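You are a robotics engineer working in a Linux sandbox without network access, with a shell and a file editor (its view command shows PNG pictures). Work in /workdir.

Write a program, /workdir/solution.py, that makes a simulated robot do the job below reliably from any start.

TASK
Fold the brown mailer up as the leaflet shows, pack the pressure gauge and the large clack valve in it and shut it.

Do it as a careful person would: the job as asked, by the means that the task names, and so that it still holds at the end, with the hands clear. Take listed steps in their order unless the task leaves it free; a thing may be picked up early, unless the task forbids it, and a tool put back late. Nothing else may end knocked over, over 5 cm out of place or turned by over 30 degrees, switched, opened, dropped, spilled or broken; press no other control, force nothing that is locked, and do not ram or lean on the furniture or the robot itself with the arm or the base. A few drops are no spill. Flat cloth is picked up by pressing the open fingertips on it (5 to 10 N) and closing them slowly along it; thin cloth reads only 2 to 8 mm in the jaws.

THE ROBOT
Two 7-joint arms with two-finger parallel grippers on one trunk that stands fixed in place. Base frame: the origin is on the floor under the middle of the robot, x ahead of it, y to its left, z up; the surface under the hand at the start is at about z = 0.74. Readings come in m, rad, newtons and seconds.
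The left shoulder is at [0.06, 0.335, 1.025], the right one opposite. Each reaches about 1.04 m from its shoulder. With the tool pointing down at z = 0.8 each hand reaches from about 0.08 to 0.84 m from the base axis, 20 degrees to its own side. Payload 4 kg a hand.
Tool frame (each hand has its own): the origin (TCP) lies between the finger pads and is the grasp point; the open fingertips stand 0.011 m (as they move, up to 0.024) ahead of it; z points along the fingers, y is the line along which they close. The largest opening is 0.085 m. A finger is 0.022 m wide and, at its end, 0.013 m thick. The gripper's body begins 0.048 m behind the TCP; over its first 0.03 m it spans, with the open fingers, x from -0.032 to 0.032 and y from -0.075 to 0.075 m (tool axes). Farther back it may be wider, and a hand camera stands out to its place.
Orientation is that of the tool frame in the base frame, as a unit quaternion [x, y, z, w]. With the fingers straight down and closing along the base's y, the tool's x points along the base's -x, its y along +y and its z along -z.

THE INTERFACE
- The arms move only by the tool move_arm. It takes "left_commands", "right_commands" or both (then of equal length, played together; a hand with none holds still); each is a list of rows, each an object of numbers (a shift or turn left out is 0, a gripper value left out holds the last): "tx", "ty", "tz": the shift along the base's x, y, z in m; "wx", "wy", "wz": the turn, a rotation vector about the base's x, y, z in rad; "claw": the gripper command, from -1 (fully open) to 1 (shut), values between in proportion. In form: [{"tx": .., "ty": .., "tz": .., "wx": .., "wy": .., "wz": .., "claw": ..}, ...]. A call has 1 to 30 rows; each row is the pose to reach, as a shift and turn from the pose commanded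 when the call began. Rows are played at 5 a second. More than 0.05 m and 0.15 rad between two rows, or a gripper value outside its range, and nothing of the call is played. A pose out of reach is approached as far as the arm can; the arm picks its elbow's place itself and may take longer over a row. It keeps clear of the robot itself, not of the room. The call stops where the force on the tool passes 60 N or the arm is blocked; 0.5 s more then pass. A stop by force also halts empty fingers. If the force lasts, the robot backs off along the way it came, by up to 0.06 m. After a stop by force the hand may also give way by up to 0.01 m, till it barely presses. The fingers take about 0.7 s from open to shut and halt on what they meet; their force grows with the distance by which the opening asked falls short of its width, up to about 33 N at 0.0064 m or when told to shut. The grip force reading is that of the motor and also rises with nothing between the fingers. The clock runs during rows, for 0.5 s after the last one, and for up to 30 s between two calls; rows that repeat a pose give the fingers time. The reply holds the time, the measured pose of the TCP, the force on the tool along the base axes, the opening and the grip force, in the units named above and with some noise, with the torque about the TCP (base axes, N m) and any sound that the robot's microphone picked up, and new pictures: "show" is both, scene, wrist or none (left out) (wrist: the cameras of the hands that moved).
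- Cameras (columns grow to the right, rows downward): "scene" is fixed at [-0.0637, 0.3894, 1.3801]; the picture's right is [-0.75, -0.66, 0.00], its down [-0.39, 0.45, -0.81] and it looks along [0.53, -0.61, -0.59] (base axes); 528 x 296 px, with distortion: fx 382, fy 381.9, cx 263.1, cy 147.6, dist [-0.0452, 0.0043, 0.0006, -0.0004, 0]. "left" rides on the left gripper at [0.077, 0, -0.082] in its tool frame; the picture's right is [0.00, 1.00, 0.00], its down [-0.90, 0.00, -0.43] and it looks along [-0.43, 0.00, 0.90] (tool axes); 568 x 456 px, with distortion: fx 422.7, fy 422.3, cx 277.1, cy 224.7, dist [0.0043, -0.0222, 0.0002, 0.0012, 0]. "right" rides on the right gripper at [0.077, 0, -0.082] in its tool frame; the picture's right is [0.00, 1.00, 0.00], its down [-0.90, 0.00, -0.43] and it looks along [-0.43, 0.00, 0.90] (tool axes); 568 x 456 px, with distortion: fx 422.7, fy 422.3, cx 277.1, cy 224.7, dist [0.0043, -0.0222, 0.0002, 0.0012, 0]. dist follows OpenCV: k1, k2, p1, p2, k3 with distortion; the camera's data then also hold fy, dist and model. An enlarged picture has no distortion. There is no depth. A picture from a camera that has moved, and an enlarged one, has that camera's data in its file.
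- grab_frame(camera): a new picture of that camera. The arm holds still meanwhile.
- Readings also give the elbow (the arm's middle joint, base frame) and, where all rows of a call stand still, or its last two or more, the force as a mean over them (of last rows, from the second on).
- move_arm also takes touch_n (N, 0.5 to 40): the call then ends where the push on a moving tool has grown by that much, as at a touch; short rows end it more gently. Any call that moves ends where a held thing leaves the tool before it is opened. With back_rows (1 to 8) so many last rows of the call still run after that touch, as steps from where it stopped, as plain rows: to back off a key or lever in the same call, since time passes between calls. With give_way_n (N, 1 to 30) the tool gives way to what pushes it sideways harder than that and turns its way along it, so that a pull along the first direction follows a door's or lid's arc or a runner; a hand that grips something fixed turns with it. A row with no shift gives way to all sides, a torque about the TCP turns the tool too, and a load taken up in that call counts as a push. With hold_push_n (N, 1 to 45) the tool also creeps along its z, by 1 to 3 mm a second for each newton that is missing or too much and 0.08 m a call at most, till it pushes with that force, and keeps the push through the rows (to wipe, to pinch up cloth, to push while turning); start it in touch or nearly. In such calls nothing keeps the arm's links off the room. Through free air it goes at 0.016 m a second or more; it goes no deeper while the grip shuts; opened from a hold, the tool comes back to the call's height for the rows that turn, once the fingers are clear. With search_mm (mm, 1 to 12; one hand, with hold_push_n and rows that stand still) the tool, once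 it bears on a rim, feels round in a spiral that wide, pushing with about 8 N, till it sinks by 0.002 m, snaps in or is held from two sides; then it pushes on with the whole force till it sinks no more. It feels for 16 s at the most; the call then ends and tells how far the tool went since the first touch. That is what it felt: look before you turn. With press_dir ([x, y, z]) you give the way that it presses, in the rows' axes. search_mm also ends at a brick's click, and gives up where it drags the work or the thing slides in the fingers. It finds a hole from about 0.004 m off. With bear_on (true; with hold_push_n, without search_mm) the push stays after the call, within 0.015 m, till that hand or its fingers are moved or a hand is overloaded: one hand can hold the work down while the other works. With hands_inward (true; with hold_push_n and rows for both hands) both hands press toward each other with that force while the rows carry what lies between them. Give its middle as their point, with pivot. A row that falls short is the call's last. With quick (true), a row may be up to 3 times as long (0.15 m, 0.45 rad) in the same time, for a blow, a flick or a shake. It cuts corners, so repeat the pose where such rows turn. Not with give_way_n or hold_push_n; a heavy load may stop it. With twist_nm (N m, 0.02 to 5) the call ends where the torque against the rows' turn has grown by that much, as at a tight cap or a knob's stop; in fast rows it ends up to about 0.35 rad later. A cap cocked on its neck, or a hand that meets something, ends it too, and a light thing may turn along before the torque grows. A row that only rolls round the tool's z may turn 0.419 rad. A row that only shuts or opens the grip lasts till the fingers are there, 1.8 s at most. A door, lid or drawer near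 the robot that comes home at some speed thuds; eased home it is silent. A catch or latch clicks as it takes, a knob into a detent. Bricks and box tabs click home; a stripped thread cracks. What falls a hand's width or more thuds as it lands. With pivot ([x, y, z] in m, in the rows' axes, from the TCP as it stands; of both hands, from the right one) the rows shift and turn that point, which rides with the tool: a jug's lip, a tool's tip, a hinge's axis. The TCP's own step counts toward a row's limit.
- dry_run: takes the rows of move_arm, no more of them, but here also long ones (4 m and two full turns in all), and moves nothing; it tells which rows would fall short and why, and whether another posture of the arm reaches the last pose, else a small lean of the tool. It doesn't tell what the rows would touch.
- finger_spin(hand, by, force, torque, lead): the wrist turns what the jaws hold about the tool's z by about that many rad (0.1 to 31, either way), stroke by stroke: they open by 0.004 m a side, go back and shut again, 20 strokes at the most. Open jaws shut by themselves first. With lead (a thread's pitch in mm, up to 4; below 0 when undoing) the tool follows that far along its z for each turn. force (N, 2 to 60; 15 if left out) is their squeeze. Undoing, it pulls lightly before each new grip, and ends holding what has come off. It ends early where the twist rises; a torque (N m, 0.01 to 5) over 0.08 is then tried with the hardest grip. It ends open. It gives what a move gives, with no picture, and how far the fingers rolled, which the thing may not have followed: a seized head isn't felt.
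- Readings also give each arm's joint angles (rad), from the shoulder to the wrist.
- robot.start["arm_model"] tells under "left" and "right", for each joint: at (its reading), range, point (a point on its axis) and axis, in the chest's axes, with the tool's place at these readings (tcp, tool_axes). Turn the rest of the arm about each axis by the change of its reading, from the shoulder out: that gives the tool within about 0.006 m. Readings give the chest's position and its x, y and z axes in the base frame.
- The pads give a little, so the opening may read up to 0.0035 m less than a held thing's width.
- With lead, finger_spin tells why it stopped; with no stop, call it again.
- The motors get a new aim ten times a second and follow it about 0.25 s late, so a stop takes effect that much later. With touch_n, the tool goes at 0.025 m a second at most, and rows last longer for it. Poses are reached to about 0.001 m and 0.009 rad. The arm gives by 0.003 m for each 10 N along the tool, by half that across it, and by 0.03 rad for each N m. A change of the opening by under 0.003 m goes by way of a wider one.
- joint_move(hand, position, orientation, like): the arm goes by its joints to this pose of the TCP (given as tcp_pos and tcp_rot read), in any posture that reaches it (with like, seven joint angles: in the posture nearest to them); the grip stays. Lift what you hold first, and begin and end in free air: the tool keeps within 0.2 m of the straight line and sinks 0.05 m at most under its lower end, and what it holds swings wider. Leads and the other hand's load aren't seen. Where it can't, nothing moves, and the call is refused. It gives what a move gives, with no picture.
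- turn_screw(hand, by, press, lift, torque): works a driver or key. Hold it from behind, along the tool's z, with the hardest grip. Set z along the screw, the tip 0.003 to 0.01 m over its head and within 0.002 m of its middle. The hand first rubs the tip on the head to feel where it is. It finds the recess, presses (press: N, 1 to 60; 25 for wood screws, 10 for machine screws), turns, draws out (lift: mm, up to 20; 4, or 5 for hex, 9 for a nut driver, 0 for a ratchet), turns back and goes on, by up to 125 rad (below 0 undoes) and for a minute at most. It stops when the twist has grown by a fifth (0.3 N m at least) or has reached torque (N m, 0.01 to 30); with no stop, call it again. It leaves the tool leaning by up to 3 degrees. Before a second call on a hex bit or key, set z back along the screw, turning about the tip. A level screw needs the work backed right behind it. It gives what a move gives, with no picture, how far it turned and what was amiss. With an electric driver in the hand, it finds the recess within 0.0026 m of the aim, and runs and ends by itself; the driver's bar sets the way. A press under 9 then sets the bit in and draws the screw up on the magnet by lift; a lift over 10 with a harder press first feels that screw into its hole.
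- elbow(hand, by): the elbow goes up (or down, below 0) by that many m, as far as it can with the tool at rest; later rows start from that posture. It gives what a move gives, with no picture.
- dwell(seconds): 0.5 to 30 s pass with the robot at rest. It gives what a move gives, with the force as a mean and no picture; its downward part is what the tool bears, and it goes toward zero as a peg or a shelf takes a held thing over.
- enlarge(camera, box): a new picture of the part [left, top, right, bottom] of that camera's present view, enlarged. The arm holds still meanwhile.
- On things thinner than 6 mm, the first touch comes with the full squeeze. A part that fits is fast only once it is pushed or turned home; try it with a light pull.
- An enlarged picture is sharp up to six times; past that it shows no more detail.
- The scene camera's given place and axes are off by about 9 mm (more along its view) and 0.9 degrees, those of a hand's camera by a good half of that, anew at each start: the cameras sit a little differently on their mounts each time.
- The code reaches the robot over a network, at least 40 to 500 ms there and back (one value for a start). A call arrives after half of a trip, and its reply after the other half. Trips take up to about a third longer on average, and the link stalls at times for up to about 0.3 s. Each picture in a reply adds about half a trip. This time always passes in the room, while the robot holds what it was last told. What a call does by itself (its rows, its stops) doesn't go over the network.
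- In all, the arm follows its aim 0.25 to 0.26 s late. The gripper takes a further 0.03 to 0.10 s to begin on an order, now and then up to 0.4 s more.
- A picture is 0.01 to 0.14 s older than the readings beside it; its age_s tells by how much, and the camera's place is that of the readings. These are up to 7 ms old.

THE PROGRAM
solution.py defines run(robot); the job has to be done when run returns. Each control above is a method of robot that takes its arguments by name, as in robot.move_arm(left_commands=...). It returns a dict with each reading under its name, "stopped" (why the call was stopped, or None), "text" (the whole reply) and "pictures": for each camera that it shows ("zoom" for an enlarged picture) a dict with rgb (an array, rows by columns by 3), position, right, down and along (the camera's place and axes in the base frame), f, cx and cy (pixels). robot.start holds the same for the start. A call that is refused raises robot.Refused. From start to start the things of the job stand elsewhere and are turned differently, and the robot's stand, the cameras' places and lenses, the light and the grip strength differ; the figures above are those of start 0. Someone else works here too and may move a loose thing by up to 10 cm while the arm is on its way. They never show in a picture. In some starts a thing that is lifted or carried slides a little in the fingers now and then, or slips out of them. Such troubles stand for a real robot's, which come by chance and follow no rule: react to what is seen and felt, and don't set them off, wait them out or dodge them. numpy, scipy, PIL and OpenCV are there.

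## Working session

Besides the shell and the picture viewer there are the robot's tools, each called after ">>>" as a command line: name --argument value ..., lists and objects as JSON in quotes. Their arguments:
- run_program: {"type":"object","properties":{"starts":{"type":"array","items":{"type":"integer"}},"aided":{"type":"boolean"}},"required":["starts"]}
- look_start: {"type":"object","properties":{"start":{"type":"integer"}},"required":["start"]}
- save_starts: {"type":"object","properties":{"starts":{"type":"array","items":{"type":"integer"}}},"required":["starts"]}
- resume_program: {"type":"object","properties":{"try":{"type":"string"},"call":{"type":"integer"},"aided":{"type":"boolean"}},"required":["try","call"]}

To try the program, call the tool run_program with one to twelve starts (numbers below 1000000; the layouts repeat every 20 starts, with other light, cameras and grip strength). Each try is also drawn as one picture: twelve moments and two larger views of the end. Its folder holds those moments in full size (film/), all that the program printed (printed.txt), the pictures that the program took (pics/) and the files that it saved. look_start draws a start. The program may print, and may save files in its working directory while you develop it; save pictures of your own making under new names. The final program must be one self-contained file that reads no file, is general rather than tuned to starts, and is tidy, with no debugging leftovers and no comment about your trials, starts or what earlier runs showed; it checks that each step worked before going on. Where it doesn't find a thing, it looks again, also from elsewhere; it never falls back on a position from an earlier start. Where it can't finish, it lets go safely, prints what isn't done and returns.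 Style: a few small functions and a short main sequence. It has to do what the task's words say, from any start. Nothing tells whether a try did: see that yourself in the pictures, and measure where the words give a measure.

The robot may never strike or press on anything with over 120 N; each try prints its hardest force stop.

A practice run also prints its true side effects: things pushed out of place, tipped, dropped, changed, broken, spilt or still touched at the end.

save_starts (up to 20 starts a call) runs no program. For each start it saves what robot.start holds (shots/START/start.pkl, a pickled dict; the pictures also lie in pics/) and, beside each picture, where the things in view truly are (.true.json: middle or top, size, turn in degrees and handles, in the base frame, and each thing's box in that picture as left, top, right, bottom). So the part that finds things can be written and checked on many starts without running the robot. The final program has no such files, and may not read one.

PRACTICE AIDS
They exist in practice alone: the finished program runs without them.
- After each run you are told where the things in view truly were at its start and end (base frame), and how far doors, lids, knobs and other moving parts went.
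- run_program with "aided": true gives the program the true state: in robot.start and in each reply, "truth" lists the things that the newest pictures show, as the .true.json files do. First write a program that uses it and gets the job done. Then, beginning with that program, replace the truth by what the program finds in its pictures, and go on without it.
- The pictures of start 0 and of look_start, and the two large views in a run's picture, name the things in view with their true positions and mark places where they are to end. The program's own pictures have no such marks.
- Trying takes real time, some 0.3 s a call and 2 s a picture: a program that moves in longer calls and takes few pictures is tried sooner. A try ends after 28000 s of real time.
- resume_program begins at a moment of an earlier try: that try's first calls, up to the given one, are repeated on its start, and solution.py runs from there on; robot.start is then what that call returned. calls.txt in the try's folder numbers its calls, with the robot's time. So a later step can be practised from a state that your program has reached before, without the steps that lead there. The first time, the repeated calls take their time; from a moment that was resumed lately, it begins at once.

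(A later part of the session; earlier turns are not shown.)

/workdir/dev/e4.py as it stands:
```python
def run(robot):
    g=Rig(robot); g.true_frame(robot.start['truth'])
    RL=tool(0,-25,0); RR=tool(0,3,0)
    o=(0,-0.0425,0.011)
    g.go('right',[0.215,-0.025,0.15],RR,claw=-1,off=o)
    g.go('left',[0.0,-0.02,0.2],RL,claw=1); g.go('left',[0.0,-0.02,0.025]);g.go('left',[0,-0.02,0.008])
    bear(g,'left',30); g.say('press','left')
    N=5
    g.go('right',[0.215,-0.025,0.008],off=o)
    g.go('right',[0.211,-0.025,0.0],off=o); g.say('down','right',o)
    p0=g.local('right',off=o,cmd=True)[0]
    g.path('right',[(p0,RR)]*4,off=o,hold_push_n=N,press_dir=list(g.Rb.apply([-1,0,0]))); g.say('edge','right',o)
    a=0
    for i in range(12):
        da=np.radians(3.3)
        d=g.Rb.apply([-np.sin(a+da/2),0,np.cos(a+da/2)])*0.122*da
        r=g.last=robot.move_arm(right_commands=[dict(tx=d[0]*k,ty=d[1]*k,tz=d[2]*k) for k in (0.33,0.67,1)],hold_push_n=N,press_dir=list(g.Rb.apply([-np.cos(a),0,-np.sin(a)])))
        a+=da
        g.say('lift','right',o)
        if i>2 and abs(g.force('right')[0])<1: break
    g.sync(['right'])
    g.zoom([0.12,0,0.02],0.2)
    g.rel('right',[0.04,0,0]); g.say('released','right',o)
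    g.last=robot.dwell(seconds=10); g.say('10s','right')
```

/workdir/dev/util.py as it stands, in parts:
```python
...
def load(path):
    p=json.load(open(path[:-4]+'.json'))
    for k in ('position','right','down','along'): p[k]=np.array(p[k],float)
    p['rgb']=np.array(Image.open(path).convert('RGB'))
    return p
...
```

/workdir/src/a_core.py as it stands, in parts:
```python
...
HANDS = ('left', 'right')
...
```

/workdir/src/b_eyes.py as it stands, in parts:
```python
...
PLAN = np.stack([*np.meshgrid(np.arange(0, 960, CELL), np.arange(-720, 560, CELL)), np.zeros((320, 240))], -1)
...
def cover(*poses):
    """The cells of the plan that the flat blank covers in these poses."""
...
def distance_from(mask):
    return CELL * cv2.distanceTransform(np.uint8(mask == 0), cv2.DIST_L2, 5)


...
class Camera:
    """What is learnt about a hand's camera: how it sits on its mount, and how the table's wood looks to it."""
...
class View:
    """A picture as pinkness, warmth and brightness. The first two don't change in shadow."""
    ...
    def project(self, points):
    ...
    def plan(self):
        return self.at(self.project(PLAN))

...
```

```bash
cd /workdir; cat dev/v1.py; echo -----; cat my/e1.py; echo ----; cat my/e4.py; cat dev/geo.py; cat dev/view.py; cat dev/sheet.py
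```

```text
def reachable(hand, p):
    wrist = vec(*p) + 334 * UP + vec(0, 0, 740) - SHOULDER[hand]
    flat = np.hypot(*wrist[:2])
    return vec(*p) - wrist * [1, 1, 0] * max(0, 1 - np.sqrt(670 ** 2 - wrist[2] ** 2) / flat)

def run(robot):
    g=Dbg(robot); g.set_frame(0,0,0); shots=[]
    def shoot(tag,poses):
        rows={h:g.steps(h,[(reachable(h,p),turn(z=s)*DOWN)]*2,tip(),40,85) for h,(p,s) in poses.items()}
        g.play(rows)
        g.reply=robot.move_arm(**{h+'_commands':[{}] for h in poses},show='wrist'); g.absorb()
        shots.append((tag,g.reply['pictures'],dict(g.things)))
    for x in (300,520):
        shoot('survey',{'left':((x,130,340),0),'right':((x,-270,340),0)})
    b=g.things['brown mailer']; c=1000*vec(*b['centre'])*[1,1,0]+turn(z=b['yaw']).apply([0,45,0])
    for dx,z,s in ((-60,280,0),(40,280,180),(0,200,270)):
        shoot('cal',{h:(c+[dx,-SIDE[h]*170,z],-SIDE[h]*s) for h in HANDS})
    shoot('cal',{h:(c+[-40,-SIDE[h]*190,200],0) for h in HANDS})
    g.go('right',[420,-380,300],DOWN)
    for n in ('pressure gauge','large clack valve'):
        if n in g.things:
            p=1000*vec(*g.things[n]['centre'])*[1,1,0]
            shoot(n,{'left':(p+[20,0,110],0)})
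    pickle.dump(shots,open('shots.pkl','wb'))
-----
import sys,pickle,time,cv2
from numpy.linalg import norm
from scipy.optimize import least_squares
exec(open('dev/core.py').read()); exec(open('dev/eyes.py').read())
np.set_printoptions(precision=1,suppress=True,linewidth=150)
def truth(T):
    P={'front wall':(0,-51.5),'back wall':(0,51.5),'left outer wall':(-83.5,0),'right outer wall':(83.5,0),'lid':(0,112.4),'left inner wall':(-151.15,0),'right inner wall':(151.15,0),'tuck flap':(0,212)}
    A=[(0,0)];B=[T['brown mailer']['centre'][:2]]
    for k,v in P.items():
        if 'brown mailer '+k in T: A.append(v);B.append(T['brown mailer '+k]['pivot'][:2])
    A=np.array(A)@[1,1j];B=1000*np.array(B)@[1,1j]
    r=np.sum((B-B.mean())*np.conj(A-A.mean())); r/=abs(r); c=B.mean()-r*A.mean()
    return vec(c.real,c.imag,np.degrees(np.angle(r)))
def err(p,t): d=p-t; d[2]=(d[2]+180)%360-180; return d
if __name__=='__main__':
  for s in (3,9,13,16,18):
    S=pickle.load(open('runs/060_start%d/shots.pkl'%s,'rb')); T=truth(S[-1][2])
    M={h:np.zeros(6) for h in HANDS}
    V=[[View(p,740,M[h]) for h,p in x[1].items() if h in HANDS] for x in S]
    t=time.time(); p=search(V[0]+V[1]); print(s,'search',err(p,T),round(time.time()-t,1),end=' ')
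    p,n=fit(V[0]+V[1],p); print('fit',err(p,T),n,end=' ')
    print('single',[err(fit([v],p)[0],T) for v in V[5]])
    t=time.time(); p,n=fit(sum(V[:5],[]),p,mounts=list(M.values())); print('   cal',err(p,T),n,round(time.time()-t,1),M)
    print('   single',[err(fit([v],p)[0],T) for v in V[5]])
    pickle.dump((M,p),open('my/cal%d.pkl'%s,'wb'))
----
import pickle,time
exec(open('src/a_core.py').read()); exec(open('src/b_eyes.py').read())
np.set_printoptions(precision=1,suppress=True,linewidth=150)
for s in (3,9,13,16,18):
    S=pickle.load(open('runs/060_start%d/shots.pkl'%s,'rb')); M,p=pickle.load(open('my/cal%d.pkl'%s,'rb'))
    C={h:Camera() for h in HANDS}
    for h in C: C[h].mount=M[h]
    V=[[View(q,C[h]) for h,q in x[1].items()] for x in S]
    d=distance_from(cover(p)); ring=(d>12)&(d<40)
    for c in C.values(): c.wood=np.nanmedian([v.plan()[ring] for v in sum(V[:5],[]) if v.camera is c],(0,1))
    print(s,search(V[0]+V[1])-p,[c.wood for c in C.values()])
    for n,full in (('pressure gauge','pressure gauge'),('clack valve','large clack valve')):
        t=S[-1][2][full]; c=1000*vec(*t['centre'])*LEVEL; o=''; t0=time.time()
        for v in V[0]+V[1]+V[6]+V[7]:
            sc,q,yaw=v.find(n); o+=' %.2f'%sc+('*' if norm(q-c)>20 else '(%.0f,%.0f,%.0f)'%(*turn(z=-t['yaw']).apply(q-c)[:2],(yaw-t['yaw']+180)%360-180))
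        print('  ',n[:5],o,round(time.time()-t0,1))
import numpy as np, cv2
from scipy.spatial.transform import Rotation as Rot
from scipy.spatial import ConvexHull
from PIL import Image
def mir(P,s): return [(s*x,y) for x,y in P]
def rectp(x,y0,y1): return [(-x,y0),(x,y0),(x,y1),(-x,y1)]
# name: parent, hinge point, outward dir, outline (mm, flat)
PAN={'base':(None,None,None,rectp(84,-51.5,51.5)),
 'F':('base',(0,-51.5),(0,-1),rectp(82,-112,-51.5)),
 'B':('base',(0,51.5),(0,1),rectp(82,51.5,112)),
 'L':('B',(0,112.4),(0,1),rectp(72,112.4,212)),
 'T':('L',(0,212),(0,1),[(-68,212),(68,212),(68,245),(63,258),(50,266),(-50,266),(-63,258),(-68,245)])}
for k,s in (('l',-1),('r',1)):
    PAN[k+'fe']=('F',(s*80,0),(s,0),mir([(80,-55),(124.5,-55),(128.5,-59),(128.5,-94),(105,-108.3),(80,-109.8)],s))
    PAN[k+'be']=('B',(s*80,0),(s,0),mir([(80,55),(124.5,55),(128.5,59),(128.5,94),(105,108.3),(80,109.8)],s))
    PAN[k+'o']=('base',(s*83.45,0),(s,0),mir([(84,-52),(90,-53),(144.5,-53),(144.5,53),(90,53),(84,52)],s))
    PAN[k+'t']=(k+'o',(s*144.5,0),(s,0),mir([(144.5,-49),(151,-49),(151,49),(144.5,49)],s))
    PAN[k+'i']=(k+'t',(s*151,0),(s,0),mir([(151,-49),(209.5,-46.5),(209.5,46.5),(151,49)],s))
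    PAN[k+'w']=('L',(s*72,0),(s,0),mir([(72,113.5),(85,117),(100,128),(112,142),(121,157),(121,186),(72,206)],s))
def transforms(A):
    T={'base':(Rot.identity(),np.zeros(3))}
    for k,(par,h,d,_) in PAN.items():
        if par is None: continue
        R=Rot.from_rotvec(np.cross([*d,0],[0,0,1])*np.radians(A.get(k,0))); h=np.array([*h,1.5])
        Rp,tp=T[par]; T[k]=(Rp*R,Rp.apply(h-R.apply(h))+tp)
    return T
def panels(A,R0=Rot.identity(),t0=np.zeros(3)):
    T=transforms(A); out={}
    for k,(R,t) in T.items():
        V=np.array([(x,y,z) for x,y in PAN[k][3] for z in (0,3)],float)
        out[k]=R0.apply(R.apply(V)+t)+t0
    return out
def bx(x0,x1,y0,y1,z0,z1): return np.array([(x,y,z) for x in (x0,x1) for y in (y0,y1) for z in (z0,z1)],float)
def cyl(r,z0,z1): return np.array([(r*np.cos(a),r*np.sin(a),z) for a in np.arange(12)*np.pi/6 for z in (z0,z1)])
def tipz(gap):
    y=gap/2+ (55.4-42.5)-13.2; return 24-57.2+np.sqrt(57.2**2-y*y)*1.0 if False else 24-13*(57.2-np.sqrt(57.2**2-(gap/2*0.87)**2))/13.55
def hand(p,R,gap=0):
    """p: TCP in mm"""
    z=tipz(gap); g=gap/2; P={}
    for s in (-1,1):
        m=np.array([1,s,1]); k='+' if s>0 else '-'
        P['pad'+k]=bx(-11,11,g,g+7.5,z-37.5,z)*m
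        P['back'+k]=bx(-7.5,7.5,g+7,g+13,z-45,z-6)*m
        P['knob'+k]=bx(-7.5,7.5,g+7,g+30,z-57,z-44)*m
        P['knuckle'+k]=np.vstack([bx(-14,14,g+1,g+13,z-48,z-39),bx(-19.5,19.5,7,19,-83,-71)])*m
        P['link'+k]=np.vstack([bx(-13,13,62,75,-44,-34),bx(-13,13,56,68,-93,-83)])*m
    P['palm']=np.vstack([bx(-14,14,-15,15,-49,-48),bx(-14,14,-42,42,-100,-78)])
    P['body']=cyl(38,-330,-100); P['cam']=bx(35,96,-13,13,-118,-83); P['block']=bx(-54,-33,-15,15,-119,-83); P['vis']=bx(30,78,-47,47,-165,-135)
    return {k:R.apply(v)+p for k,v in P.items()}
def samples(V):
    H=ConvexHull(V); pts=[V]
    for s in H.simplices:
        for a,b in ((0,1),(1,2),(0,2)):
            n=max(2,int(np.linalg.norm(V[s[a]]-V[s[b]])/3)); pts.append(np.linspace(V[s[a]],V[s[b]],n))
    return np.vstack(pts),H.equations
def clearance(A,B,n=3):
    SA={k:samples(v) for k,v in A.items()}; SB={k:samples(v) for k,v in B.items()}; out=[]
    for a,(pa,ea) in SA.items():
        for b,(pb,eb) in SB.items():
            if np.max(np.maximum(A[a].min(0)-B[b].max(0),B[b].min(0)-A[a].max(0)))>40: continue
            d=min((pa@eb[:,:3].T+eb[:,3]).max(1).min(),(pb@ea[:,:3].T+ea[:,3]).max(1).min())
            out.append((round(float(d),1),a,b))
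    return sorted(out)[:n]
def render(groups,az=-60,el=25,centre=(0,0,60),scale=1.1,size=(520,400),text=''):
    a,e=np.radians([az,el]); fw=-np.array([np.cos(e)*np.cos(a),np.cos(e)*np.sin(a),np.sin(e)]); rt=np.array([-np.sin(a),np.cos(a),0]); dn=np.cross(fw,rt)
    W,H=size; img=np.full((H,W,3),235,np.uint8); zb=np.full((H,W),1e9); ids=np.zeros((H,W),int); n=0
    for items,col in groups:
        for k,V in items.items():
            Hh=ConvexHull(V); Q=(V-centre)@np.array([rt,dn,fw]).T; uv=Q[:,:2]*scale+[W/2,H/2]; n+=1
            for s,eq in zip(Hh.simplices,Hh.equations):
                nz=eq[:3]@fw
                if nz>-1e-3: continue
                x0,y0=np.maximum(np.floor(uv[s].min(0)),0).astype(int); x1,y1=np.minimum(np.ceil(uv[s].max(0))+1,[W,H]).astype(int)
                if x1<=x0 or y1<=y0: continue
                m=np.zeros((y1-y0,x1-x0),np.uint8); cv2.fillConvexPoly(m,np.round((uv[s]-[x0,y0])*16).astype(np.int32),1,shift=4)
                xx,yy=np.meshgrid(np.arange(x0,x1),np.arange(y0,y1))
                z=Q[s[0],2]-((xx-uv[s[0],0])*(eq[:3]@rt)+(yy-uv[s[0],1])*(eq[:3]@dn))/scale/nz
                z=np.clip(z,Q[s,2].min(),Q[s,2].max())
                ok=(m>0)&(z<zb[y0:y1,x0:x1]); zb[y0:y1,x0:x1][ok]=z[ok]; ids[y0:y1,x0:x1][ok]=n
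                img[y0:y1,x0:x1][ok]=np.array(col)*(0.62+0.38*(eq[:3]@[0.35,-0.5,0.79]))
    img[1:][ids[1:]!=ids[:-1]]=30; img[:,1:][ids[:,1:]!=ids[:,:-1]]=30
    cv2.putText(img,text,(4,14),0,0.42,(200,0,0)); return img
def scene(A,hands,R0=Rot.identity(),t0=np.zeros(3)):
    return [(panels(A,R0,t0),(225,175,125))]+[(h,c) for h,c in zip(hands,((130,160,230),(140,220,150)))]
def grid(ims,cols=3,out='my/a.png'):
    while len(ims)%cols: ims.append(ims[0]*0)
    Image.fromarray(np.vstack([np.hstack(ims[i:i+cols]) for i in range(0,len(ims),cols)])).save(out)
"""view.py RUN 'tags or indices' az el [scale] : draw logged states"""
import sys,glob,pickle; sys.path.insert(0,'dev')
from geo import *
run=sorted(glob.glob('runs/*'))[-1] if sys.argv[1]=='-' else glob.glob('runs/'+sys.argv[1]+'*')[0]
L=pickle.load(open(run+'/log.pkl','rb'))
sel=eval('L['+sys.argv[2]+']') if ':' in sys.argv[2] else [L[int(i)] for i in sys.argv[2].split(',')]
views=eval(sys.argv[3]) if len(sys.argv)>3 else [(-70,25)]
sc=float(sys.argv[4]) if len(sys.argv)>4 else 1.2
cen=eval(sys.argv[5]) if len(sys.argv)>5 else (0,0,70)
ims=[]
for e in sel:
    hs=[hand(np.array(e[h][0])*1000,Rot.from_quat(e[h][1]),e[h][2]*1000) for h in ('left','right')]
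    R0=Rot.from_euler('z',e['yaw'],degrees=True); t0=np.array(e['pos'])
    P=panels(e['A'],R0,t0)
    print(e['n'],e['tag'],'L',clearance(hs[0],P,2),'R',clearance(hs[1],P,2),'LR',clearance(hs[0],hs[1],1))
    for az,el in views: ims.append(render(scene(e['A'],hs,R0,t0),az,el,centre=cen,scale=sc,text='%d %s'%(e['n'],e['tag'])))
grid(ims)
import sys,glob,os
from PIL import Image,ImageDraw
def sheet(fs,out='my/a.png',cols=3,w=528):
    ims=[Image.open(f).convert('RGB') for f in fs]
    ims=[i.resize((w,int(i.height*w/i.width))) for i in ims]
    h=max(i.height for i in ims)
    S=Image.new('RGB',(w*cols,h*((len(ims)+cols-1)//cols)))
    for k,(i,f) in enumerate(zip(ims,fs)):
        ImageDraw.Draw(i).text((3,3),os.path.basename(f),fill=(255,255,0)); S.paste(i,(w*(k%cols),h*(k//cols)))
    S.save(out)
if __name__=='__main__':
    run=sorted(glob.glob('runs/*'))[-1] if sys.argv[1]=='-' else glob.glob('runs/'+sys.argv[1]+'*')[0]
    fs=[f for f in sorted(glob.glob(run+'/pics/*'+(sys.argv[2] if len(sys.argv)>2 else 'zoom')+'*.png')) if '/000_' not in f]
    if len(sys.argv)>3: fs=eval('fs['+sys.argv[3]+']')
    print(run,len(fs)); sheet(fs,cols=int(sys.argv[4]) if len(sys.argv)>4 else 3)
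```

```bash
cd /workdir; cat runs/059_start10/printed.txt | cut -c1-220 | head -120; ls runs/059_start10 runs/059_start10/pics; ls runs | tail -12
```

```text
#14 stop from 145 t69 c31 r 55,-9,29.5 f 2.1,-6.9,8.5 | B=15 F=148 lfe=-32 rfe=-32 box 0,1,-0/-0/0
#15 off t72 c32 r 55,-83,90.9 f 0.6,-0.2,0.4 | B=15 F=88 lfe=-15 rfe=-15 box 0,1,-0/-0/0
#23 stop from 140 t115 c47 r -23,11,27.4 f 2.2,3.2,11.1 | B=148 F=88 lbe=-28 lfe=-15 li=2 rbe=-28 rfe=-15 box 0,-1,-0/0/0
#24 off t118 c48 r -40,172,260.2 f 0.3,0.5,-0.8 | B=87 F=88 lbe=-12 lfe=-15 li=2 rbe=-28 rfe=-15 box -0,0,1/0/0
#26 ear b t132 c51 r 49,-27,15.8 f 0.9,1.2,-0.3 | B=87 F=62 rbe=-12 rfe=150 box -0,0,1/0/0
#29 ear b t144 c55 r 50,31,15.3 f 1.2,-0.6,2.0 | B=61 F=72 rbe=151 rfe=84 box -0,1,1/0/0
#31 ear trim t150 c58 r 84,2,15.1 f 0.2,-0.5,-0.3 | B=68 F=72 rbe=99 rfe=100 box -0,1,1/0/0
#32 off t153 c59 r 165,2,69.3 f 0.6,0.1,-0.4 | B=68 F=72 rbe=85 rfe=84 box -0,1,1/0/0
   stopped: stopped in row 4 (left hand): the held thing left the tool; the commanded p
#34 ear b t171 c67 l -50,-30,16.2 f -0.8,1.0,2.2 | B=68 F=61 lbe=-12 lfe=151 box 0,0,1/0/0
#37 ear b t185 c71 l -49,30,15.6 f -0.9,-0.5,0.7 | B=58 F=72 lbe=154 lfe=85 box 0,0,1/0/0
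#39 ear trim t190 c74 l -84,0,15.0 f -0.7,-0.2,-0.5 | B=67 F=73 lbe=100 lfe=100 box 0,0,1/0/0
#40 off t193 c75 l -165,1,70.9 f 0.5,-0.3,-0.7 | B=68 F=72 lbe=87 lfe=85 box 0,0,1/0/0
#41 trimF t199 c77 l -34,-62,44.5 f -0.0,-2.5,0.5 | B=67 F=93 box 0,0,1/0/0
#42 trimB t206 c79 l -35,53,195.3 f -0.5,0.9,-0.7 | B=93 F=88 L=1 T=1 box 0,0,1/0/0
   stopped: stopped in row 4 (right hand): the held thing left the tool; the commanded 
   frame 413.4 -116.4 -90.2 n5
#43 walls t212 c83 l -179,-1,130.0 f -0.8,0.1,-0.5 r 164,-0,84.1 f 0.5,0.4,0.2 | B=87 F=89 lbe=86 lfe=85 rbe=85 rfe=84 box -0,-0,1/0/0
#44 lift -201.1,44.4/85.4 f-5.0,1.8 200.8,44.2/85.2 f3.1,1.0 | F=89 B=86 lo=7 lt=13 li=13 ro=7 rt=14 ri=13 t225 box -0,-0,-0/0
#45 lift -187.7,52.9/85.4 f-4.1,2.5 188.4,52.1/85.7 f5.0,3.2 | F=88 B=86 lo=-0 lt=34 li=18 ro=-0 rt=32 ri=19 t227 box -0,-0,-0/0
#46 released -218.3,4.2/45.2 f-0.5,1.6 218.3,4.2/45.6 f-0.1,1.8 | F=87 B=87 lo=0 lt=12 li=3 ro=0 rt=10 ri=4 t229 box -0,1,-0/0
#47 57 -167.1,38.1/45.5 f-1.7,0.5 169.3,38.3/45.9 f0.7,-0.2 | F=88 B=86 lo=13 lt=28 li=13 ro=12 rt=26 ri=14 t233 box -1,1,1/0
#48 pinch -145.7,29.7/3.1 f-4.0,0.3 146.7,29.9/2.9 f2.5,0.5 | F=88 B=86 lo=7 lt=76 li=7 ro=8 rt=74 ri=8 t236 box 1,1,-0/0
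#49 link -137.7,51.7/3.1 f-3.2,-0.2 139.6,52.2/2.9 f2.8,1.3 | F=87 B=87 lo=28 lt=56 li=6 ro=31 rt=53 ri=7 t238 box 2,1,1/0
#50 link -110.0,77.3/2.8 f-2.4,1.7 111.4,76.5/3.0 f1.7,1.4 | F=87 B=85 lo=65 lt=26 li=-1 ro=65 rt=25 ri=0 t241 box 1,1,-0/0
#51 back -135.2,56.2/2.9 f-2.6,2.1 136.0,56.5/3.0 f2.9,1.3 | F=86 B=86 lo=34 lt=51 li=5 ro=35 rt=50 ri=5 t242 box 1,1,-0/0
#52 open -179.7,124.6/60.0 f0.4,0.9 180.9,125.5/60.6 f-0.7,-0.3 | F=85 B=87 lo=31 lt=40 li=5 ro=31 rt=39 ri=6 t247 box 2,1,-0/0
#53 up -84.1,43.1/60.8 f-3.0,-0.9 84.8,43.1/60.9 f1.4,-0.2 | F=85 B=85 lo=90 lt=53 li=8 ro=90 rt=52 ri=9 t255 box 1,2,1/-1
   stopped: stopped in row 8 (right hand): the held thing left the tool; the commanded 
#54 200 -84.9,35.4/48.5 f1.1,1.1 85.9,36.0/48.3 f-0.4,1.8 | F=86 B=85 lo=90 lt=96 li=14 ro=90 rt=95 ri=13 t259 box 1,2,-0/0
#55 in0 -85.6,28.0/44.6 f1.5,1.4 86.0,36.1/48.3 f-0.7,0.5 | F=86 B=85 lo=90 lt=98 li=32 t260 box 1,2,-0/0
#56 in1 -85.4,16.0/37.8 f0.8,0.6 85.9,36.1/48.3 f0.1,2.6 | F=86 B=85 lo=90 lt=98 li=49 t261 box 1,2,-0/0
#57 in2 -85.5,11.0/27.6 f2.2,3.1 85.8,36.1/48.3 f0.3,0.1 | F=86 B=84 lo=90 lt=98 li=62 t262 box -0,2,-0/0
#58 in3 -84.9,9.4/21.5 f0.7,6.0 86.0,36.0/48.3 f-0.4,0.5 | F=86 B=86 lo=89 lt=83 li=84 t264 box -0,3,-0/0
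   stopped: stopped in row 2 (left hand): the held thing left the tool; the commanded p
#59 in4 -85.1,8.6/15.1 f0.5,0.8 86.1,36.3/48.3 f-0.1,0.3 | F=86 B=85 lo=90 lt=80 li=99 t267 box 1,2,-0/0
   TEXT heard: click
#60 in5 -85.0,8.0/9.2 f0.8,-0.1 85.7,36.4/47.9 f-0.7,1.1 | F=86 B=86 lo=90 lt=81 li=99 t268 box -0,3,-0/0
#61 in6 -87.2,8.3/9.2 f1.6,1.0 85.9,36.3/48.6 f-1.3,2.0 | F=86 B=85 lo=90 lt=81 li=99 t269 box -2,2,1/0
#62 open -90.1,7.8/22.3 f-0.6,-0.1 86.3,36.3/48.6 f-0.4,1.3 | F=86 B=85 lo=90 lt=81 li=98 t271 box -2,2,-0/0
#63 seat t275 c112 l -79,-8,64.2 f -0.6,-0.4,6.5 | B=85 F=87 li=96 lo=90 lt=84 box -2,2,-0/0/0
#64 in0 -190.4,128.8/0.0 f-0.5,0.7 85.7,28.0/44.4 f-0.9,1.7 | F=86 B=86 ro=88 rt=98 ri=32 t279 box -0,3,-0/0
#65 in1 -190.2,128.9/0.0 f-0.1,0.3 86.3,16.9/37.8 f0.2,1.1 | F=86 B=86 ro=89 rt=98 ri=49 t280 box 2,3,-0/0
#66 in2 -190.1,128.9/0.0 f0.2,-0.6 85.7,11.3/27.0 f-0.4,2.3 | F=86 B=86 ro=89 rt=98 ri=64 t282 box 1,2,-0/0
#67 in3 -190.2,128.9/0.0 f0.3,-0.2 85.4,10.7/23.0 f-1.9,6.6 | F=86 B=86 ro=89 rt=86 ri=80 t284 box 1,2,-0/0
#68 in4 -190.2,128.9/0.0 f0.5,0.0 84.7,9.9/16.0 f-1.8,6.8 | F=86 B=86 ro=89 rt=73 ri=100 t286 box -0,2,-0/0
#69 in5 -190.2,128.9/0.0 f0.0,-0.8 84.5,8.7/9.2 f-1.5,5.6 | F=86 B=86 ro=90 rt=74 ri=106 t287 box -0,2,1/0
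#70 in6 -190.2,128.9/0.0 f0.1,0.6 87.2,8.6/9.2 f-1.6,5.0 | F=86 B=86 ro=90 rt=75 ri=106 t288 box 3,2,1/0
#71 open -190.2,128.9/0.0 f-0.0,0.2 91.0,7.1/22.3 f-0.5,-0.6 | F=86 B=86 ro=90 rt=78 ri=101 t290 box 5,2,-0/0
   TEXT heard: click
#72 seat t294 c125 r 80,-8,63.4 f 0.4,-0.3,10.1 | B=86 F=86 ri=89 ro=90 rt=90 box 5,2,-0/0/0
   gap 33.5 33.5 True
#74 down t310 c132 l 27,-3,10.2 f -0.5,0.4,2.6 | B=86 F=86 L=0 box 1,-0,-0/0/0
   item [30.  -4.2 12. ] 0
   gap 37.900000000000006 37.900000000000006 True
#76 down t329 c139 l -25,-3,8.4 f 0.6,0.5,0.2 | B=86 F=86 L=0 box -1,-1,-0/0/0
   item [-28.   -2.4  11. ] 0
#77 flat t352 c148 l -50,62,105.3 f 0.4,0.8,-0.1 | B=86 F=85 L=4 T=1 lw=172 rw=0 box -1,9,1/0/0
#78 wing t362 c152 r 45,37,112.5 f 3.9,-0.9,0.2 | B=86 F=86 L=2 T=1 lw=172 rw=144 box 1,12,1/4/0
#79 tuck t372 c155 r 36,27,158.1 f -0.1,1.1,5.3 | B=86 F=86 L=4 T=1 lw=172 rw=80 box -1,7,1/-1/0
#80 off t374 c156 r 51,58,243.8 f 0.1,-0.5,-0.5 | B=86 F=86 L=3 T=1 lw=172 rw=80 box -0,9,1/1/0
#81 free t379 c159 l -199,-20,170.8 f 0.5,-0.8,0.0 | B=86 F=84 L=1 T=1 lw=104 rw=80 box 2,8,-0/0/0
#82 hold t388 c162 l -76,-14,68.5 f -1.4,-1.4,17.6 | B=86 F=86 L=1 T=1 lw=104 rw=80 box 0,0,-0/-0/0
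#83 caged t394 c164 r 33,67,145.0 f 0.4,-0.4,3.7 | B=86 F=86 L=2 T=1 lw=104 rw=80 box 0,0,-0/-0/0
#84 th25 t397 c165 r 33,25,130.8 f 0.1,0.8,2.4 | B=91 F=86 L=20 T=1 lw=103 rw=80 box 0,0,-0/-0/0
#85 th50 t400 c166 r 33,4,107.5 f -0.2,0.1,2.7 | B=93 F=86 L=45 T=1 lw=103 rw=88 box 0,0,-0/-0/0
#86 th59 t402 c167 r 33,-0,98.6 f -0.7,-2.1,4.2 | B=93 F=86 L=54 T=1 lw=103 rw=88 box 0,0,-0/-0/0
#87 th66 t403 c168 r 33,-3,90.9 f 0.3,-3.0,4.5 | B=93 F=86 L=61 T=1 lw=103 rw=88 box 0,0,-0/-0/0
   stopped: stopped in row 4 (right hand): the held thing left the tool; the commanded 
#88 upright t405 c169 r 33,-2,92.0 f 0.8,0.1,0.6 | B=93 F=86 L=61 T=1 lw=103 rw=88 box 0,0,-0/-0/0
#89 opened t407 c170 r 32,0,90.0 f 1.0,3.0,2.2 | B=91 F=85 L=60 T=1 lw=103 rw=88 box 0,-1,-0/-0/0
#90 82 t409 c171 r 31,-14,74.3 f 0.2,1.8,1.7 | B=93 F=85 L=79 T=1 lw=103 rw=89 box 1,-1,-0/-1/0
#91 down t411 c172 r 32,-18,61.0 f 0.1,0.6,1.8 | B=93 F=85 L=91 T=1 lw=103 rw=89 box 1,-1,-0/-1/0
#92 dwelt t418 c172 r 31,-18,60.9 f 0.1,-1.1,0.9 | B=93 F=85 L=91 T=1 lw=103 rw=89 box 1,-1,-0/-1/0
#93 eased t420 c173 r 31,-17,71.9 f 0.3,-0.6,0.9 | B=93 F=85 L=91 T=1 lw=103 rw=89 box 1,-1,-0/-1/0
#94 off t422 c174 r 32,-18,129.3 f 0.3,0.2,0.5 | B=91 F=85 L=91 T=1 lw=103 rw=89 box 1,-1,-0/-1/0
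#95 end t436 c177 r 18,61,212.9 f -0.1,-0.2,-0.6 | B=91 F=85 L=91 T=1 lw=103 rw=89 box 1,-1,-0/-1/0
runs/059_start10:
calls.txt
film
film.png
log.pkl
pics
printed.txt
solution.py

runs/059_start10/pics:
000_left.json
000_left.png
000_right.json
000_right.png
000_scene.json
000_scene.png
006_right.json
006_right.png
006_scene.json
006_scene.png
164_left.json
164_left.png
164_right.json
164_right.png
164_scene.json
164_scene.png
181_left.json
181_left.png
181_right.json
181_right.png
181_scene.json
181_scene.png
224_right.json
224_right.png
224_scene.json
224_scene.png
055_start10
056_start10
057_start10
058_start10
059_start1
059_start10
059_start19
060_start13
060_start16
060_start18
060_start3
060_start9
```

View /workdir/my/scenes0.png

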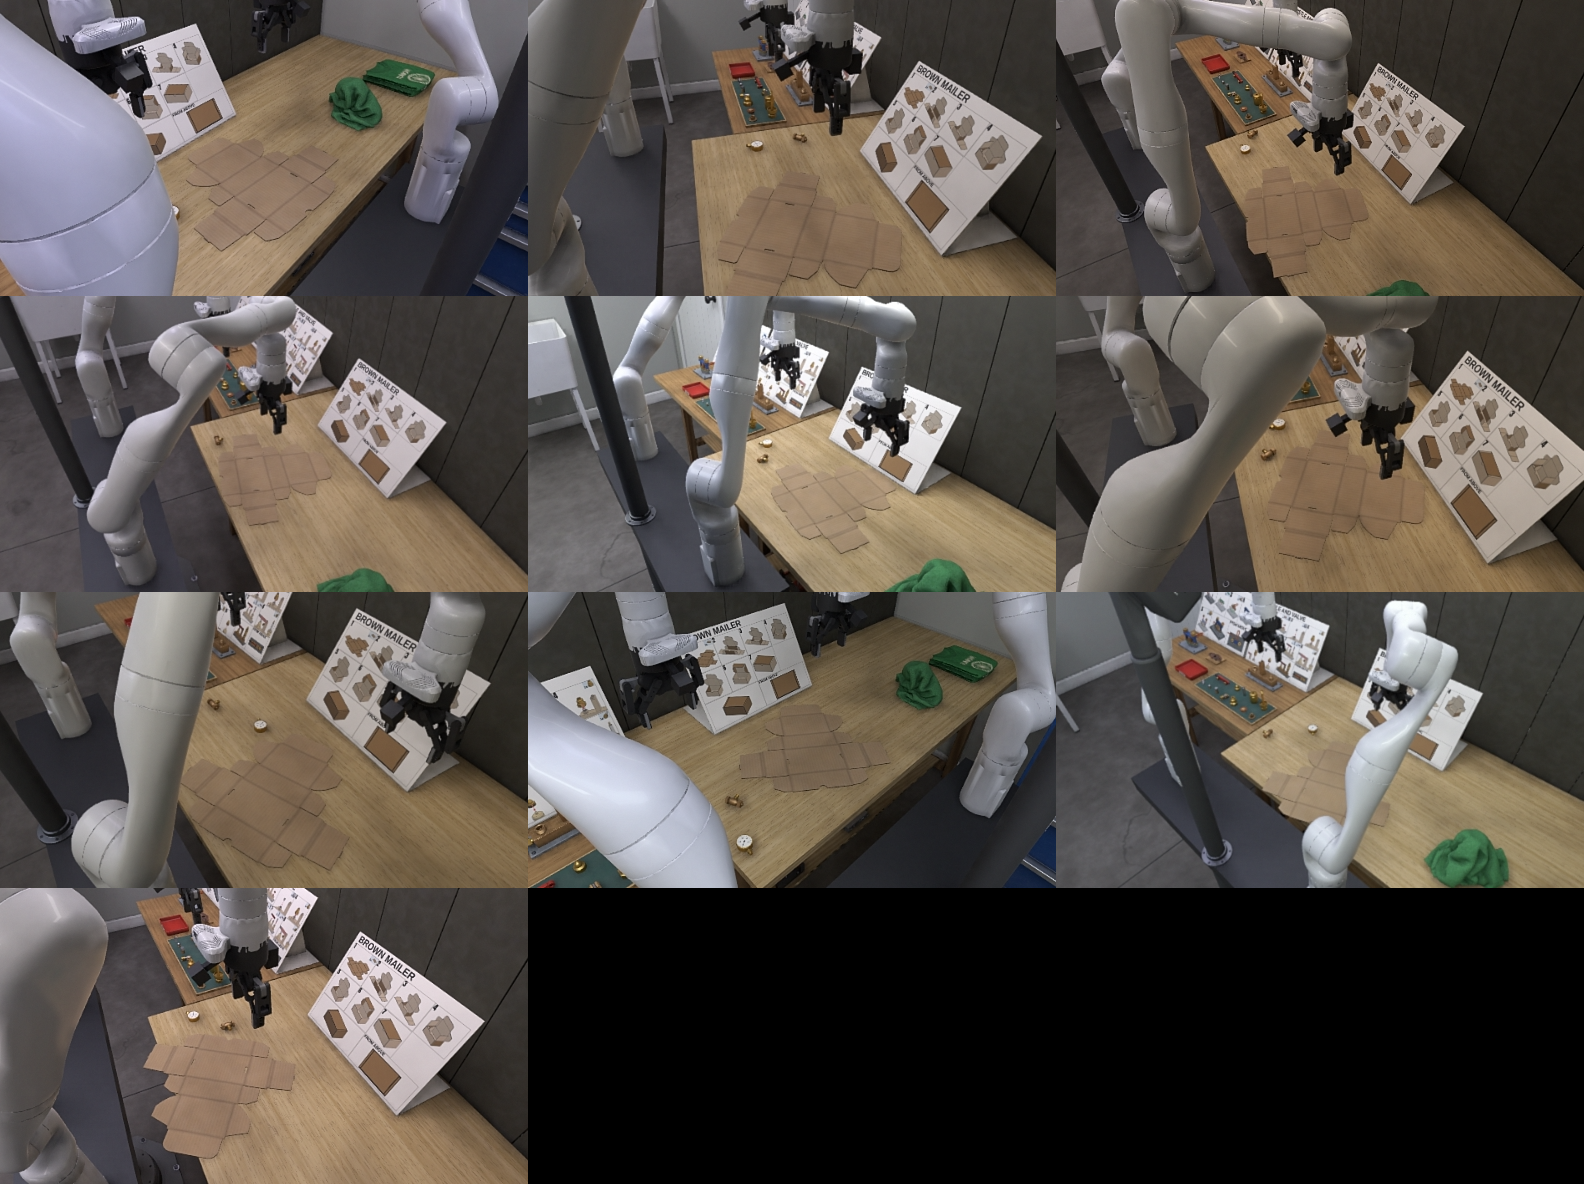

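```bash
cd /workdir; cat > my/lay.py <<'E'
import json,glob,numpy as np
for s in range(20):
    T={}
    for f in glob.glob('shots/%d/pics/*.true.json'%s):
        d=json.load(open(f))
        for x in (d if isinstance(d,list) else d.get('things',d)): T[x['name']]=x
    o='%2d'%s
    for n,x in sorted(T.items()):
        if n.startswith('brown mailer '): continue
        if n in('brown mailer','pressure gauge','large clack valve') or 'leaf' in n or 'shirt' in n.lower():
            c=x.get('centre') or x.get('top'); o+=' | %s %.0f,%.0f/%.0f'%(n[:9],c[0]*1e3,c[1]*1e3,x.get('yaw',0))
    print(o)
E
python3 my/lay.py; ls shots/0 shots/0/pics; python3 -c "
import json
d=json.load(open('shots/0/pics/000_scene.true.json'))
print(str(d)[:1500])"; cat runs/060_start9/printed.txt | cut -c1-200; cat runs/060_start9/calls.txt | cut -c1-200
```

```text
 0 | brown mai 368,-149/-93 | large cla 482,149/-31 | mailer le 773,-135/-90 | pressure  497,61/55
 1 | brown mai 433,-122/-120 | large cla 585,238/-48 | pressure  436,228/-113
 2 | brown mai 353,-259/-111 | large cla 431,149/23 | pressure  372,82/-174
 3 | brown mai 481,-114/-103 | large cla 428,94/-97 | pressure  705,145/177
 4 | brown mai 408,-259/-99 | large cla 393,26/-164 | pressure  456,113/-128
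 5 | brown mai 456,4/-120 | large cla 351,155/26 | pressure  401,263/-79
 6 | brown mai 345,-204/-68 | green t-s 407,-609/0 | large cla 445,187/-87 | mailer le 773,-165/-93 | pressure  505,29/154
 7 | brown mai 451,-131/-124 | large cla 473,128/-153 | pressure  351,188/-100
 8 | brown mai 313,-96/-68 | large cla 390,278/11 | mailer le 773,-118/-91 | pressure  520,157/-45
 9 | brown mai 440,-117/144 | large cla 519,14/178 | pressure  433,112/-154
10 | brown mai 492,-150/-96 | large cla 559,204/-147 | pressure  338,173/37
11 | brown mai 488,-144/-133 | large cla 509,282/-173 | pressure  561,157/-107
12 | brown mai 452,-174/-1 | large cla 314,161/-113 | pressure  456,136/130
13 | brown mai 322,-256/-76 | green t-s 407,-709/0 | large cla 477,-2/-37 | pressure  383,17/147
14 | brown mai 494,-77/164 | large cla 507,274/156 | pressure  422,115/-173
15 | brown mai 470,-14/-147 | large cla 505,202/-108 | pressure  364,204/-159
16 | brown mai 507,86/-159 | large cla 415,283/-162
17 | brown mai 461,-58/178 | large cla 545,113/165 | pressure  380,209/-45
18 | brown mai 506,-248/6 | large cla 556,101/-138 | pressure  479,139/-64
19 | brown mai 379,-126/-103 | large cla 506,150/0 | pressure  532,273/-160
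shots/0:
pics
start.pkl

shots/0/pics:
000_left.json
000_left.png
000_left.true.json
000_right.json
000_right.png
000_right.true.json
000_scene.json
000_scene.png
000_scene.true.json
{'time_s': 0.0, 'things': [{'name': 'brown mailer', 'centre': [0.368, -0.149, 0.741], 'size': [0.166, 0.103, 0.003], 'yaw': -93.0, 'tilt': 0, 'foot_top_z': [0.74, 0.743], 'box': [235, 165, 311, 220]}, {'name': 'pressure gauge', 'centre': [0.497, 0.061, 0.748], 'size': [0.038, 0.052, 0.017], 'yaw': 55.0, 'tilt': 0, 'foot_top_z': [0.74, 0.757], 'box': [172, 204, 179, 219]}, {'name': 'brown mailer inside', 'top': [0.371, -0.15, 0.743], 'size': [0.122, 0.076], 'yaw': -93.0}, {'name': 'large clack valve', 'centre': [0.482, 0.149, 0.749], 'size': [0.046, 0.033, 0.018], 'yaw': -31.0, 'tilt': 0, 'foot_top_z': [0.74, 0.758]}, {'name': 'brown mailer right lid wing', 'centre': [0.524, -0.253, 0.741], 'handles': [[0.533, -0.275, 0.741]], 'moves': 'turns', 'axis': [-1.0, 0.06, 0.0], 'pivot': [0.524, -0.231, 0.741], 'now': 0.0, 'shut_open': [90.0, 0.0], 'box': [237, 138, 264, 157]}, {'name': 'brown mailer right back ear', 'centre': [0.442, -0.256, 0.741], 'handles': [[0.437, -0.273, 0.741]], 'moves': 'turns', 'axis': [-1.0, 0.06, 0.0], 'pivot': [0.446, -0.234, 0.741], 'now': 0.0, 'shut_open': [90.0, 0.0], 'box': [263, 151, 289, 165]}, {'name': 'brown mailer right inner wall', 'centre': [0.357, -0.33, 0.741], 'handles': [[0.356, -0.352, 0.741]], 'moves': 'turns', 'axis': [-1.0, 0.06, 0.0], 'pivot': [0.359, -0.3, 0.741], 'now': -0.0, 'shut_open': [90.0, 0.0], 'box': [298, 145, 338, 170]}, {'name': 'brown mailer right wall top', 'centre': [0.359, -0.297, 0.741], 'moves': 'turns', 'axis': [-1.
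1 2.1 s move_arm
2 3.0 s move_arm
3 6.1 s move_arm
4 7.7 s move_arm
5 9.8 s move_arm
6 10.7 s move_arm
7 16.4 s move_arm
8 17.3 s move_arm
9 20.7 s move_arm
10 21.6 s move_arm
11 28.5 s move_arm
12 30.1 s move_arm
13 31.0 s move_arm
14 32.5 s move_arm
15 34.1 s move_arm
16 34.9 s move_arm
17 36.6 s move_arm
18 37.5 s move_arm
```

```bash
cd /workdir; cat > my/e5.py <<'E'
import pickle,time
exec(open('src/a_core.py').read()); exec(open('src/b_eyes.py').read())
from PIL import Image
ims=[];ims2=[]
for s in (3,9,13,16,18):
    S=pickle.load(open('runs/060_start%d/shots.pkl'%s,'rb')); M,p=pickle.load(open('my/cal%d.pkl'%s,'rb'))
    C={h:Camera() for h in HANDS}
    for h in C: C[h].mount=M[h]
    V=[[View(q,C[h]) for h,q in x[1].items()] for x in S]
    d=distance_from(cover(p)); ring=(d>12)&(d<40)
    for c in C.values(): c.wood=np.nanmedian([v.plan()[ring] for v in sum(V[:5],[]) if v.camera is c],(0,1))
    A=np.array([v.plan()-v.camera.wood for v in sum(V[:5],[])])
    wood=(abs(A[...,0])<0.07)&(abs(A[...,1])<0.2)&(A[...,2]>-1)
    seen=np.isfinite(A[...,0])
    rgb=np.nanmedian([cv2.remap(np.float32(v.lens['rgb']),np.float32(v.project(PLAN)),None,cv2.INTER_LINEAR,borderValue=[np.nan]*3) for v in sum(V[:5],[])],0)
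    f=lambda a:np.uint8(np.nan_to_num(a)).transpose(1,0,2)[::-1,::-1]
    ims.append(f(rgb)); ims2.append(f(np.dstack([255*wood.any(0),255*wood.sum(0)/np.maximum(seen.sum(0),1),80*seen.any(0)+170*cover(p)])))
Image.fromarray(np.vstack([np.hstack(ims),np.hstack(ims2)])).save('my/a.png')
E
python3 my/e5.py 2>&1 | grep -v Warn
```

```text
  rgb=np.nanmedian([cv2.remap(np.float32(v.lens['rgb']),np.float32(v.project(PLAN)),None,cv2.INTER_LINEAR,borderValue=[np.nan]*3) for v in sum(V[:5],[])],0)
```

View /workdir/my/a.png

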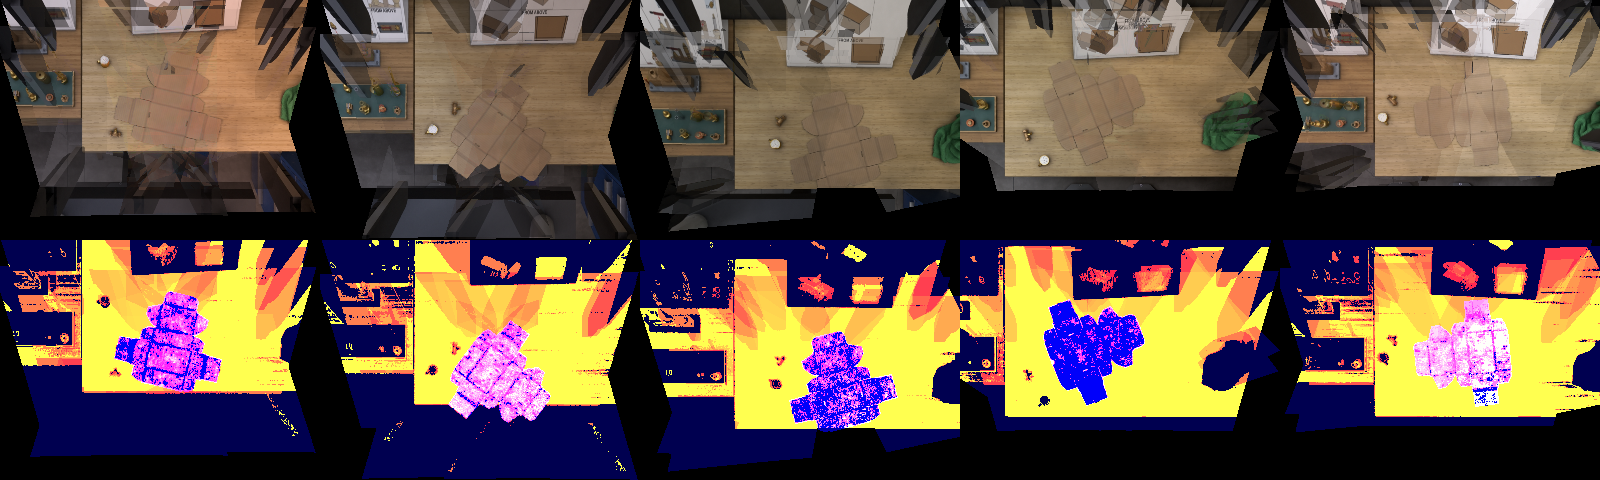

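```bash
cd /workdir; for s in 3 9 13 16 18; do echo == $s; cut -c1-260 runs/060_start$s/printed.txt; done; python3 - <<'E'
import pickle,numpy as np
d=pickle.load(open('shots/0/start.pkl','rb'))
print(d.keys()); print(d['arm_model']['left'])
for s in range(20):
    d=pickle.load(open('shots/%d/start.pkl'%s,'rb'))
    print(s,d['left_tcp_pos'],d['left_tcp_rot'],d['right_tcp_pos'],d['right_tcp_rot'],d['chest position'])
E
```

```text
== 3
== 9
== 13
   TEXT right hand out of reach, approached as far as the arm can: row 9 (row 9: the arm would meet the other arm; short by 0.004 m and 0.14 rad)
   TEXT right hand out of reach, approached as far as the arm can: row 1 (row 1: the arm would meet the other arm; short by 0.003 m and 0.122 rad)
   TEXT left hand out of reach, approached as far as the arm can: row 2 (row 2: the arm would meet the other arm; short by 0.004 m and 0.07 rad)
== 16
   TEXT left hand out of reach, approached as far as the arm can: row 6 (row 6: joint 6, 7 at its end (1 is at the shoulder); short by 0.005 m and 0.14 rad)
   TEXT left hand out of reach, approached as far as the arm can: row 1 (row 1: joint 6, 7 at its end (1 is at the shoulder); short by 0.003 m and 0.14 rad)
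== 18
   TEXT right hand out of reach, approached as far as the arm can: row 9 (row 9: the arm would meet the other arm; short by 0.005 m and 0.157 rad)
   TEXT right hand out of reach, approached as far as the arm can: row 1 (row 1: the arm would meet the other arm; short by 0.003 m and 0.122 rad)
dict_keys(['stopped', 'text', 'time', 'left_tcp_pos', 'left_tcp_rot', 'left_ft_force', 'left_wrist_torque', 'left_finger_gap', 'left_gripper_force', 'left_joint angles', 'left_elbow', 'right_tcp_pos', 'right_tcp_rot', 'right_ft_force', 'right_wrist_torque', 'right_finger_gap', 'right_gripper_force', 'right_joint angles', 'right_elbow', 'chest position', 'chest axes', 'pictures', 'arm_model'])
{'at': [0.0199, 0.25953, -0.5147, 1.50831, 0.12915, 1.40796, 2.59984], 'range': [[-3.05433, 3.05433], [-2.19911, 2.19911], [-3.05433, 3.05433], [0.03491, 2.53073], [-3.05433, 3.05433], [-2.04204, 2.04204], [-3.05433, 3.05433]], 'point': [[0.06, 0.33, -0.1284], [0.0601, 0.3354, 0.0], [0.1142, 0.3407, 0.2033], [0.165, 0.3341, 0.4075], [0.3382, 0.2227, 0.3744], [0.4277, 0.1687, 0.3572], [0.4276, 0.1687, 0.1897]], 'axis': [[0.0, 0.0, -1.0], [0.0198, 0.9998, 0.0], [0.2565, -0.0051, 0.9665], [0.4929, 0.8609, -0.1263], [0.8458, -0.5082, -0.1625], [0.5151, 0.8571, 0.0009], [0.0001, 0.0009, -1.0]], 'slides': [False, False, False, False, False, False, False], 'tcp': [0.4276, 0.1689, 0.0477], 'tool_axes': [[-1.0, -0.0006, -0.0001], [-0.0006, 1.0, 0.0009], [0.0001, 0.0009, -1.0]]}
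0 [0.4276, 0.169, 1.0727] [-0.001, 1.0, 0.001, 0.0] [0.5255, -0.3419, 1.0201] [0.0, 1.0, 0.0, 0.0] [0.0002, -0.0, 1.0248]
1 [0.5214, 0.2859, 0.9977] [-0.001, 1.0, 0.0, 0.001] [0.5172, -0.1667, 1.0283] [0.0, 1.0, 0.0, 0.0] [-0.0001, 0.0, 1.0247]
2 [0.5433, 0.0174, 1.0691] [0.0, 1.0, 0.0, 0.0] [0.4199, -0.4149, 1.0807] [-0.001, 1.0, 0.0, 0.001] [-0.0001, -0.0, 1.0248]
3 [0.5018, 0.2085, 1.0581] [0.0, 1.0, 0.0, 0.0] [0.4982, -0.218, 1.0457] [0.0, 1.0, 0.001, 0.001] [-0.0001, -0.0001, 1.0247]
4 [0.5358, 0.089, 0.9883] [0.0, 1.0, 0.0, 0.0] [0.4874, -0.4112, 1.0011] [-0.001, 1.0, 0.0, 0.001] [0.0001, -0.0001, 1.025]
5 [0.4629, 0.2848, 1.0618] [-0.001, 1.0, 0.0, 0.0] [0.5203, -0.157, 0.9869] [0.0, 1.0, 0.0, 0.0] [0.0, 0.0001, 1.0247]
6 [0.4521, 0.084, 1.0736] [0.0, 1.0, 0.0, 0.0] [0.5428, -0.3975, 0.9999] [-0.001, 1.0, 0.0, 0.0] [-0.0, -0.0, 1.0248]
7 [0.4926, 0.2295, 1.0598] [0.0, 1.0, 0.0, 0.0] [0.5006, -0.2116, 1.0435] [0.0, 1.0, 0.0, 0.0] [0.0001, -0.0, 1.0247]
8 [0.4555, 0.2965, 1.0611] [0.0, 1.0, 0.0, 0.0] [0.5155, -0.1721, 1.0205] [0.0, 1.0, 0.0, 0.0] [0.0, 0.0001, 1.025]
9 [0.5057, 0.1993, 1.0388] [-0.001, 1.0, 0.0, 0.0] [0.4695, -0.2738, 1.0723] [0.0, 1.0, 0.0, 0.0] [0.0002, -0.0002, 1.0248]
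10 [0.4968, 0.2212, 0.9883] [0.0, 1.0, 0.0, 0.0] [0.5085, -0.1921, 1.0177] [0.0, 1.0, 0.0, 0.0] [0.0001, 0.0002, 1.0248]
11 [0.4339, 0.1521, 1.0637] [0.0, 1.0, 0.0, 0.0] [0.493, -0.2298, 1.0467] [0.0, 1.0, 0.0, 0.001] [-0.0, 0.0001, 1.0248]
12 [0.5282, 0.1276, 1.023] [-0.001, 1.0, 0.0, 0.0] [0.4947, -0.2257, 1.0338] [0.0, 1.0, 0.0, 0.0] [-0.0001, 0.0, 1.0247]
13 [0.3759, 0.0182, 0.9924] [0.0, 1.0, 0.0, 0.0] [0.5268, -0.5319, 1.0306] [0.0, 1.0, 0.0, 0.0] [-0.0001, -0.0, 1.0246]
14 [0.4225, 0.1811, 1.0654] [0.0, 1.0, 0.0, 0.0] [0.5217, -0.1513, 1.0093] [-0.001, 1.0, 0.002, 0.0] [-0.0002, -0.0, 1.0248]
15 [0.4531, 0.2998, 1.0832] [0.0, 1.0, 0.0, 0.0] [0.4378, -0.1407, 1.0576] [0.0, 1.0, 0.0, 0.0] [-0.0, -0.0001, 1.0247]
16 [0.4522, 0.4345, 1.0464] [0.0, 1.0, 0.001, 0.001] [0.4545, -0.0692, 1.0771] [0.0, 1.0, 0.0, 0.0] [-0.0, -0.0002, 1.0248]
17 [0.4252, 0.175, 1.0814] [-0.001, 1.0, 0.0, 0.0] [0.5244, -0.1411, 0.9932] [-0.001, 1.0, -0.001, 0.0] [0.0001, -0.0001, 1.0248]
18 [0.4483, 0.1022, 1.0338] [0.0, 1.0, 0.0, 0.0] [0.5087, -0.3666, 0.9888] [-0.001, 1.0, 0.0, 0.0] [0.0, -0.0001, 1.0249]
19 [0.557, 0.2878, 0.9859] [-0.001, 1.0, 0.0, 0.0] [0.5183, -0.1636, 0.9808] [0.0, 1.0, 0.0, 0.0] [0.0, -0.0, 1.0248]
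```

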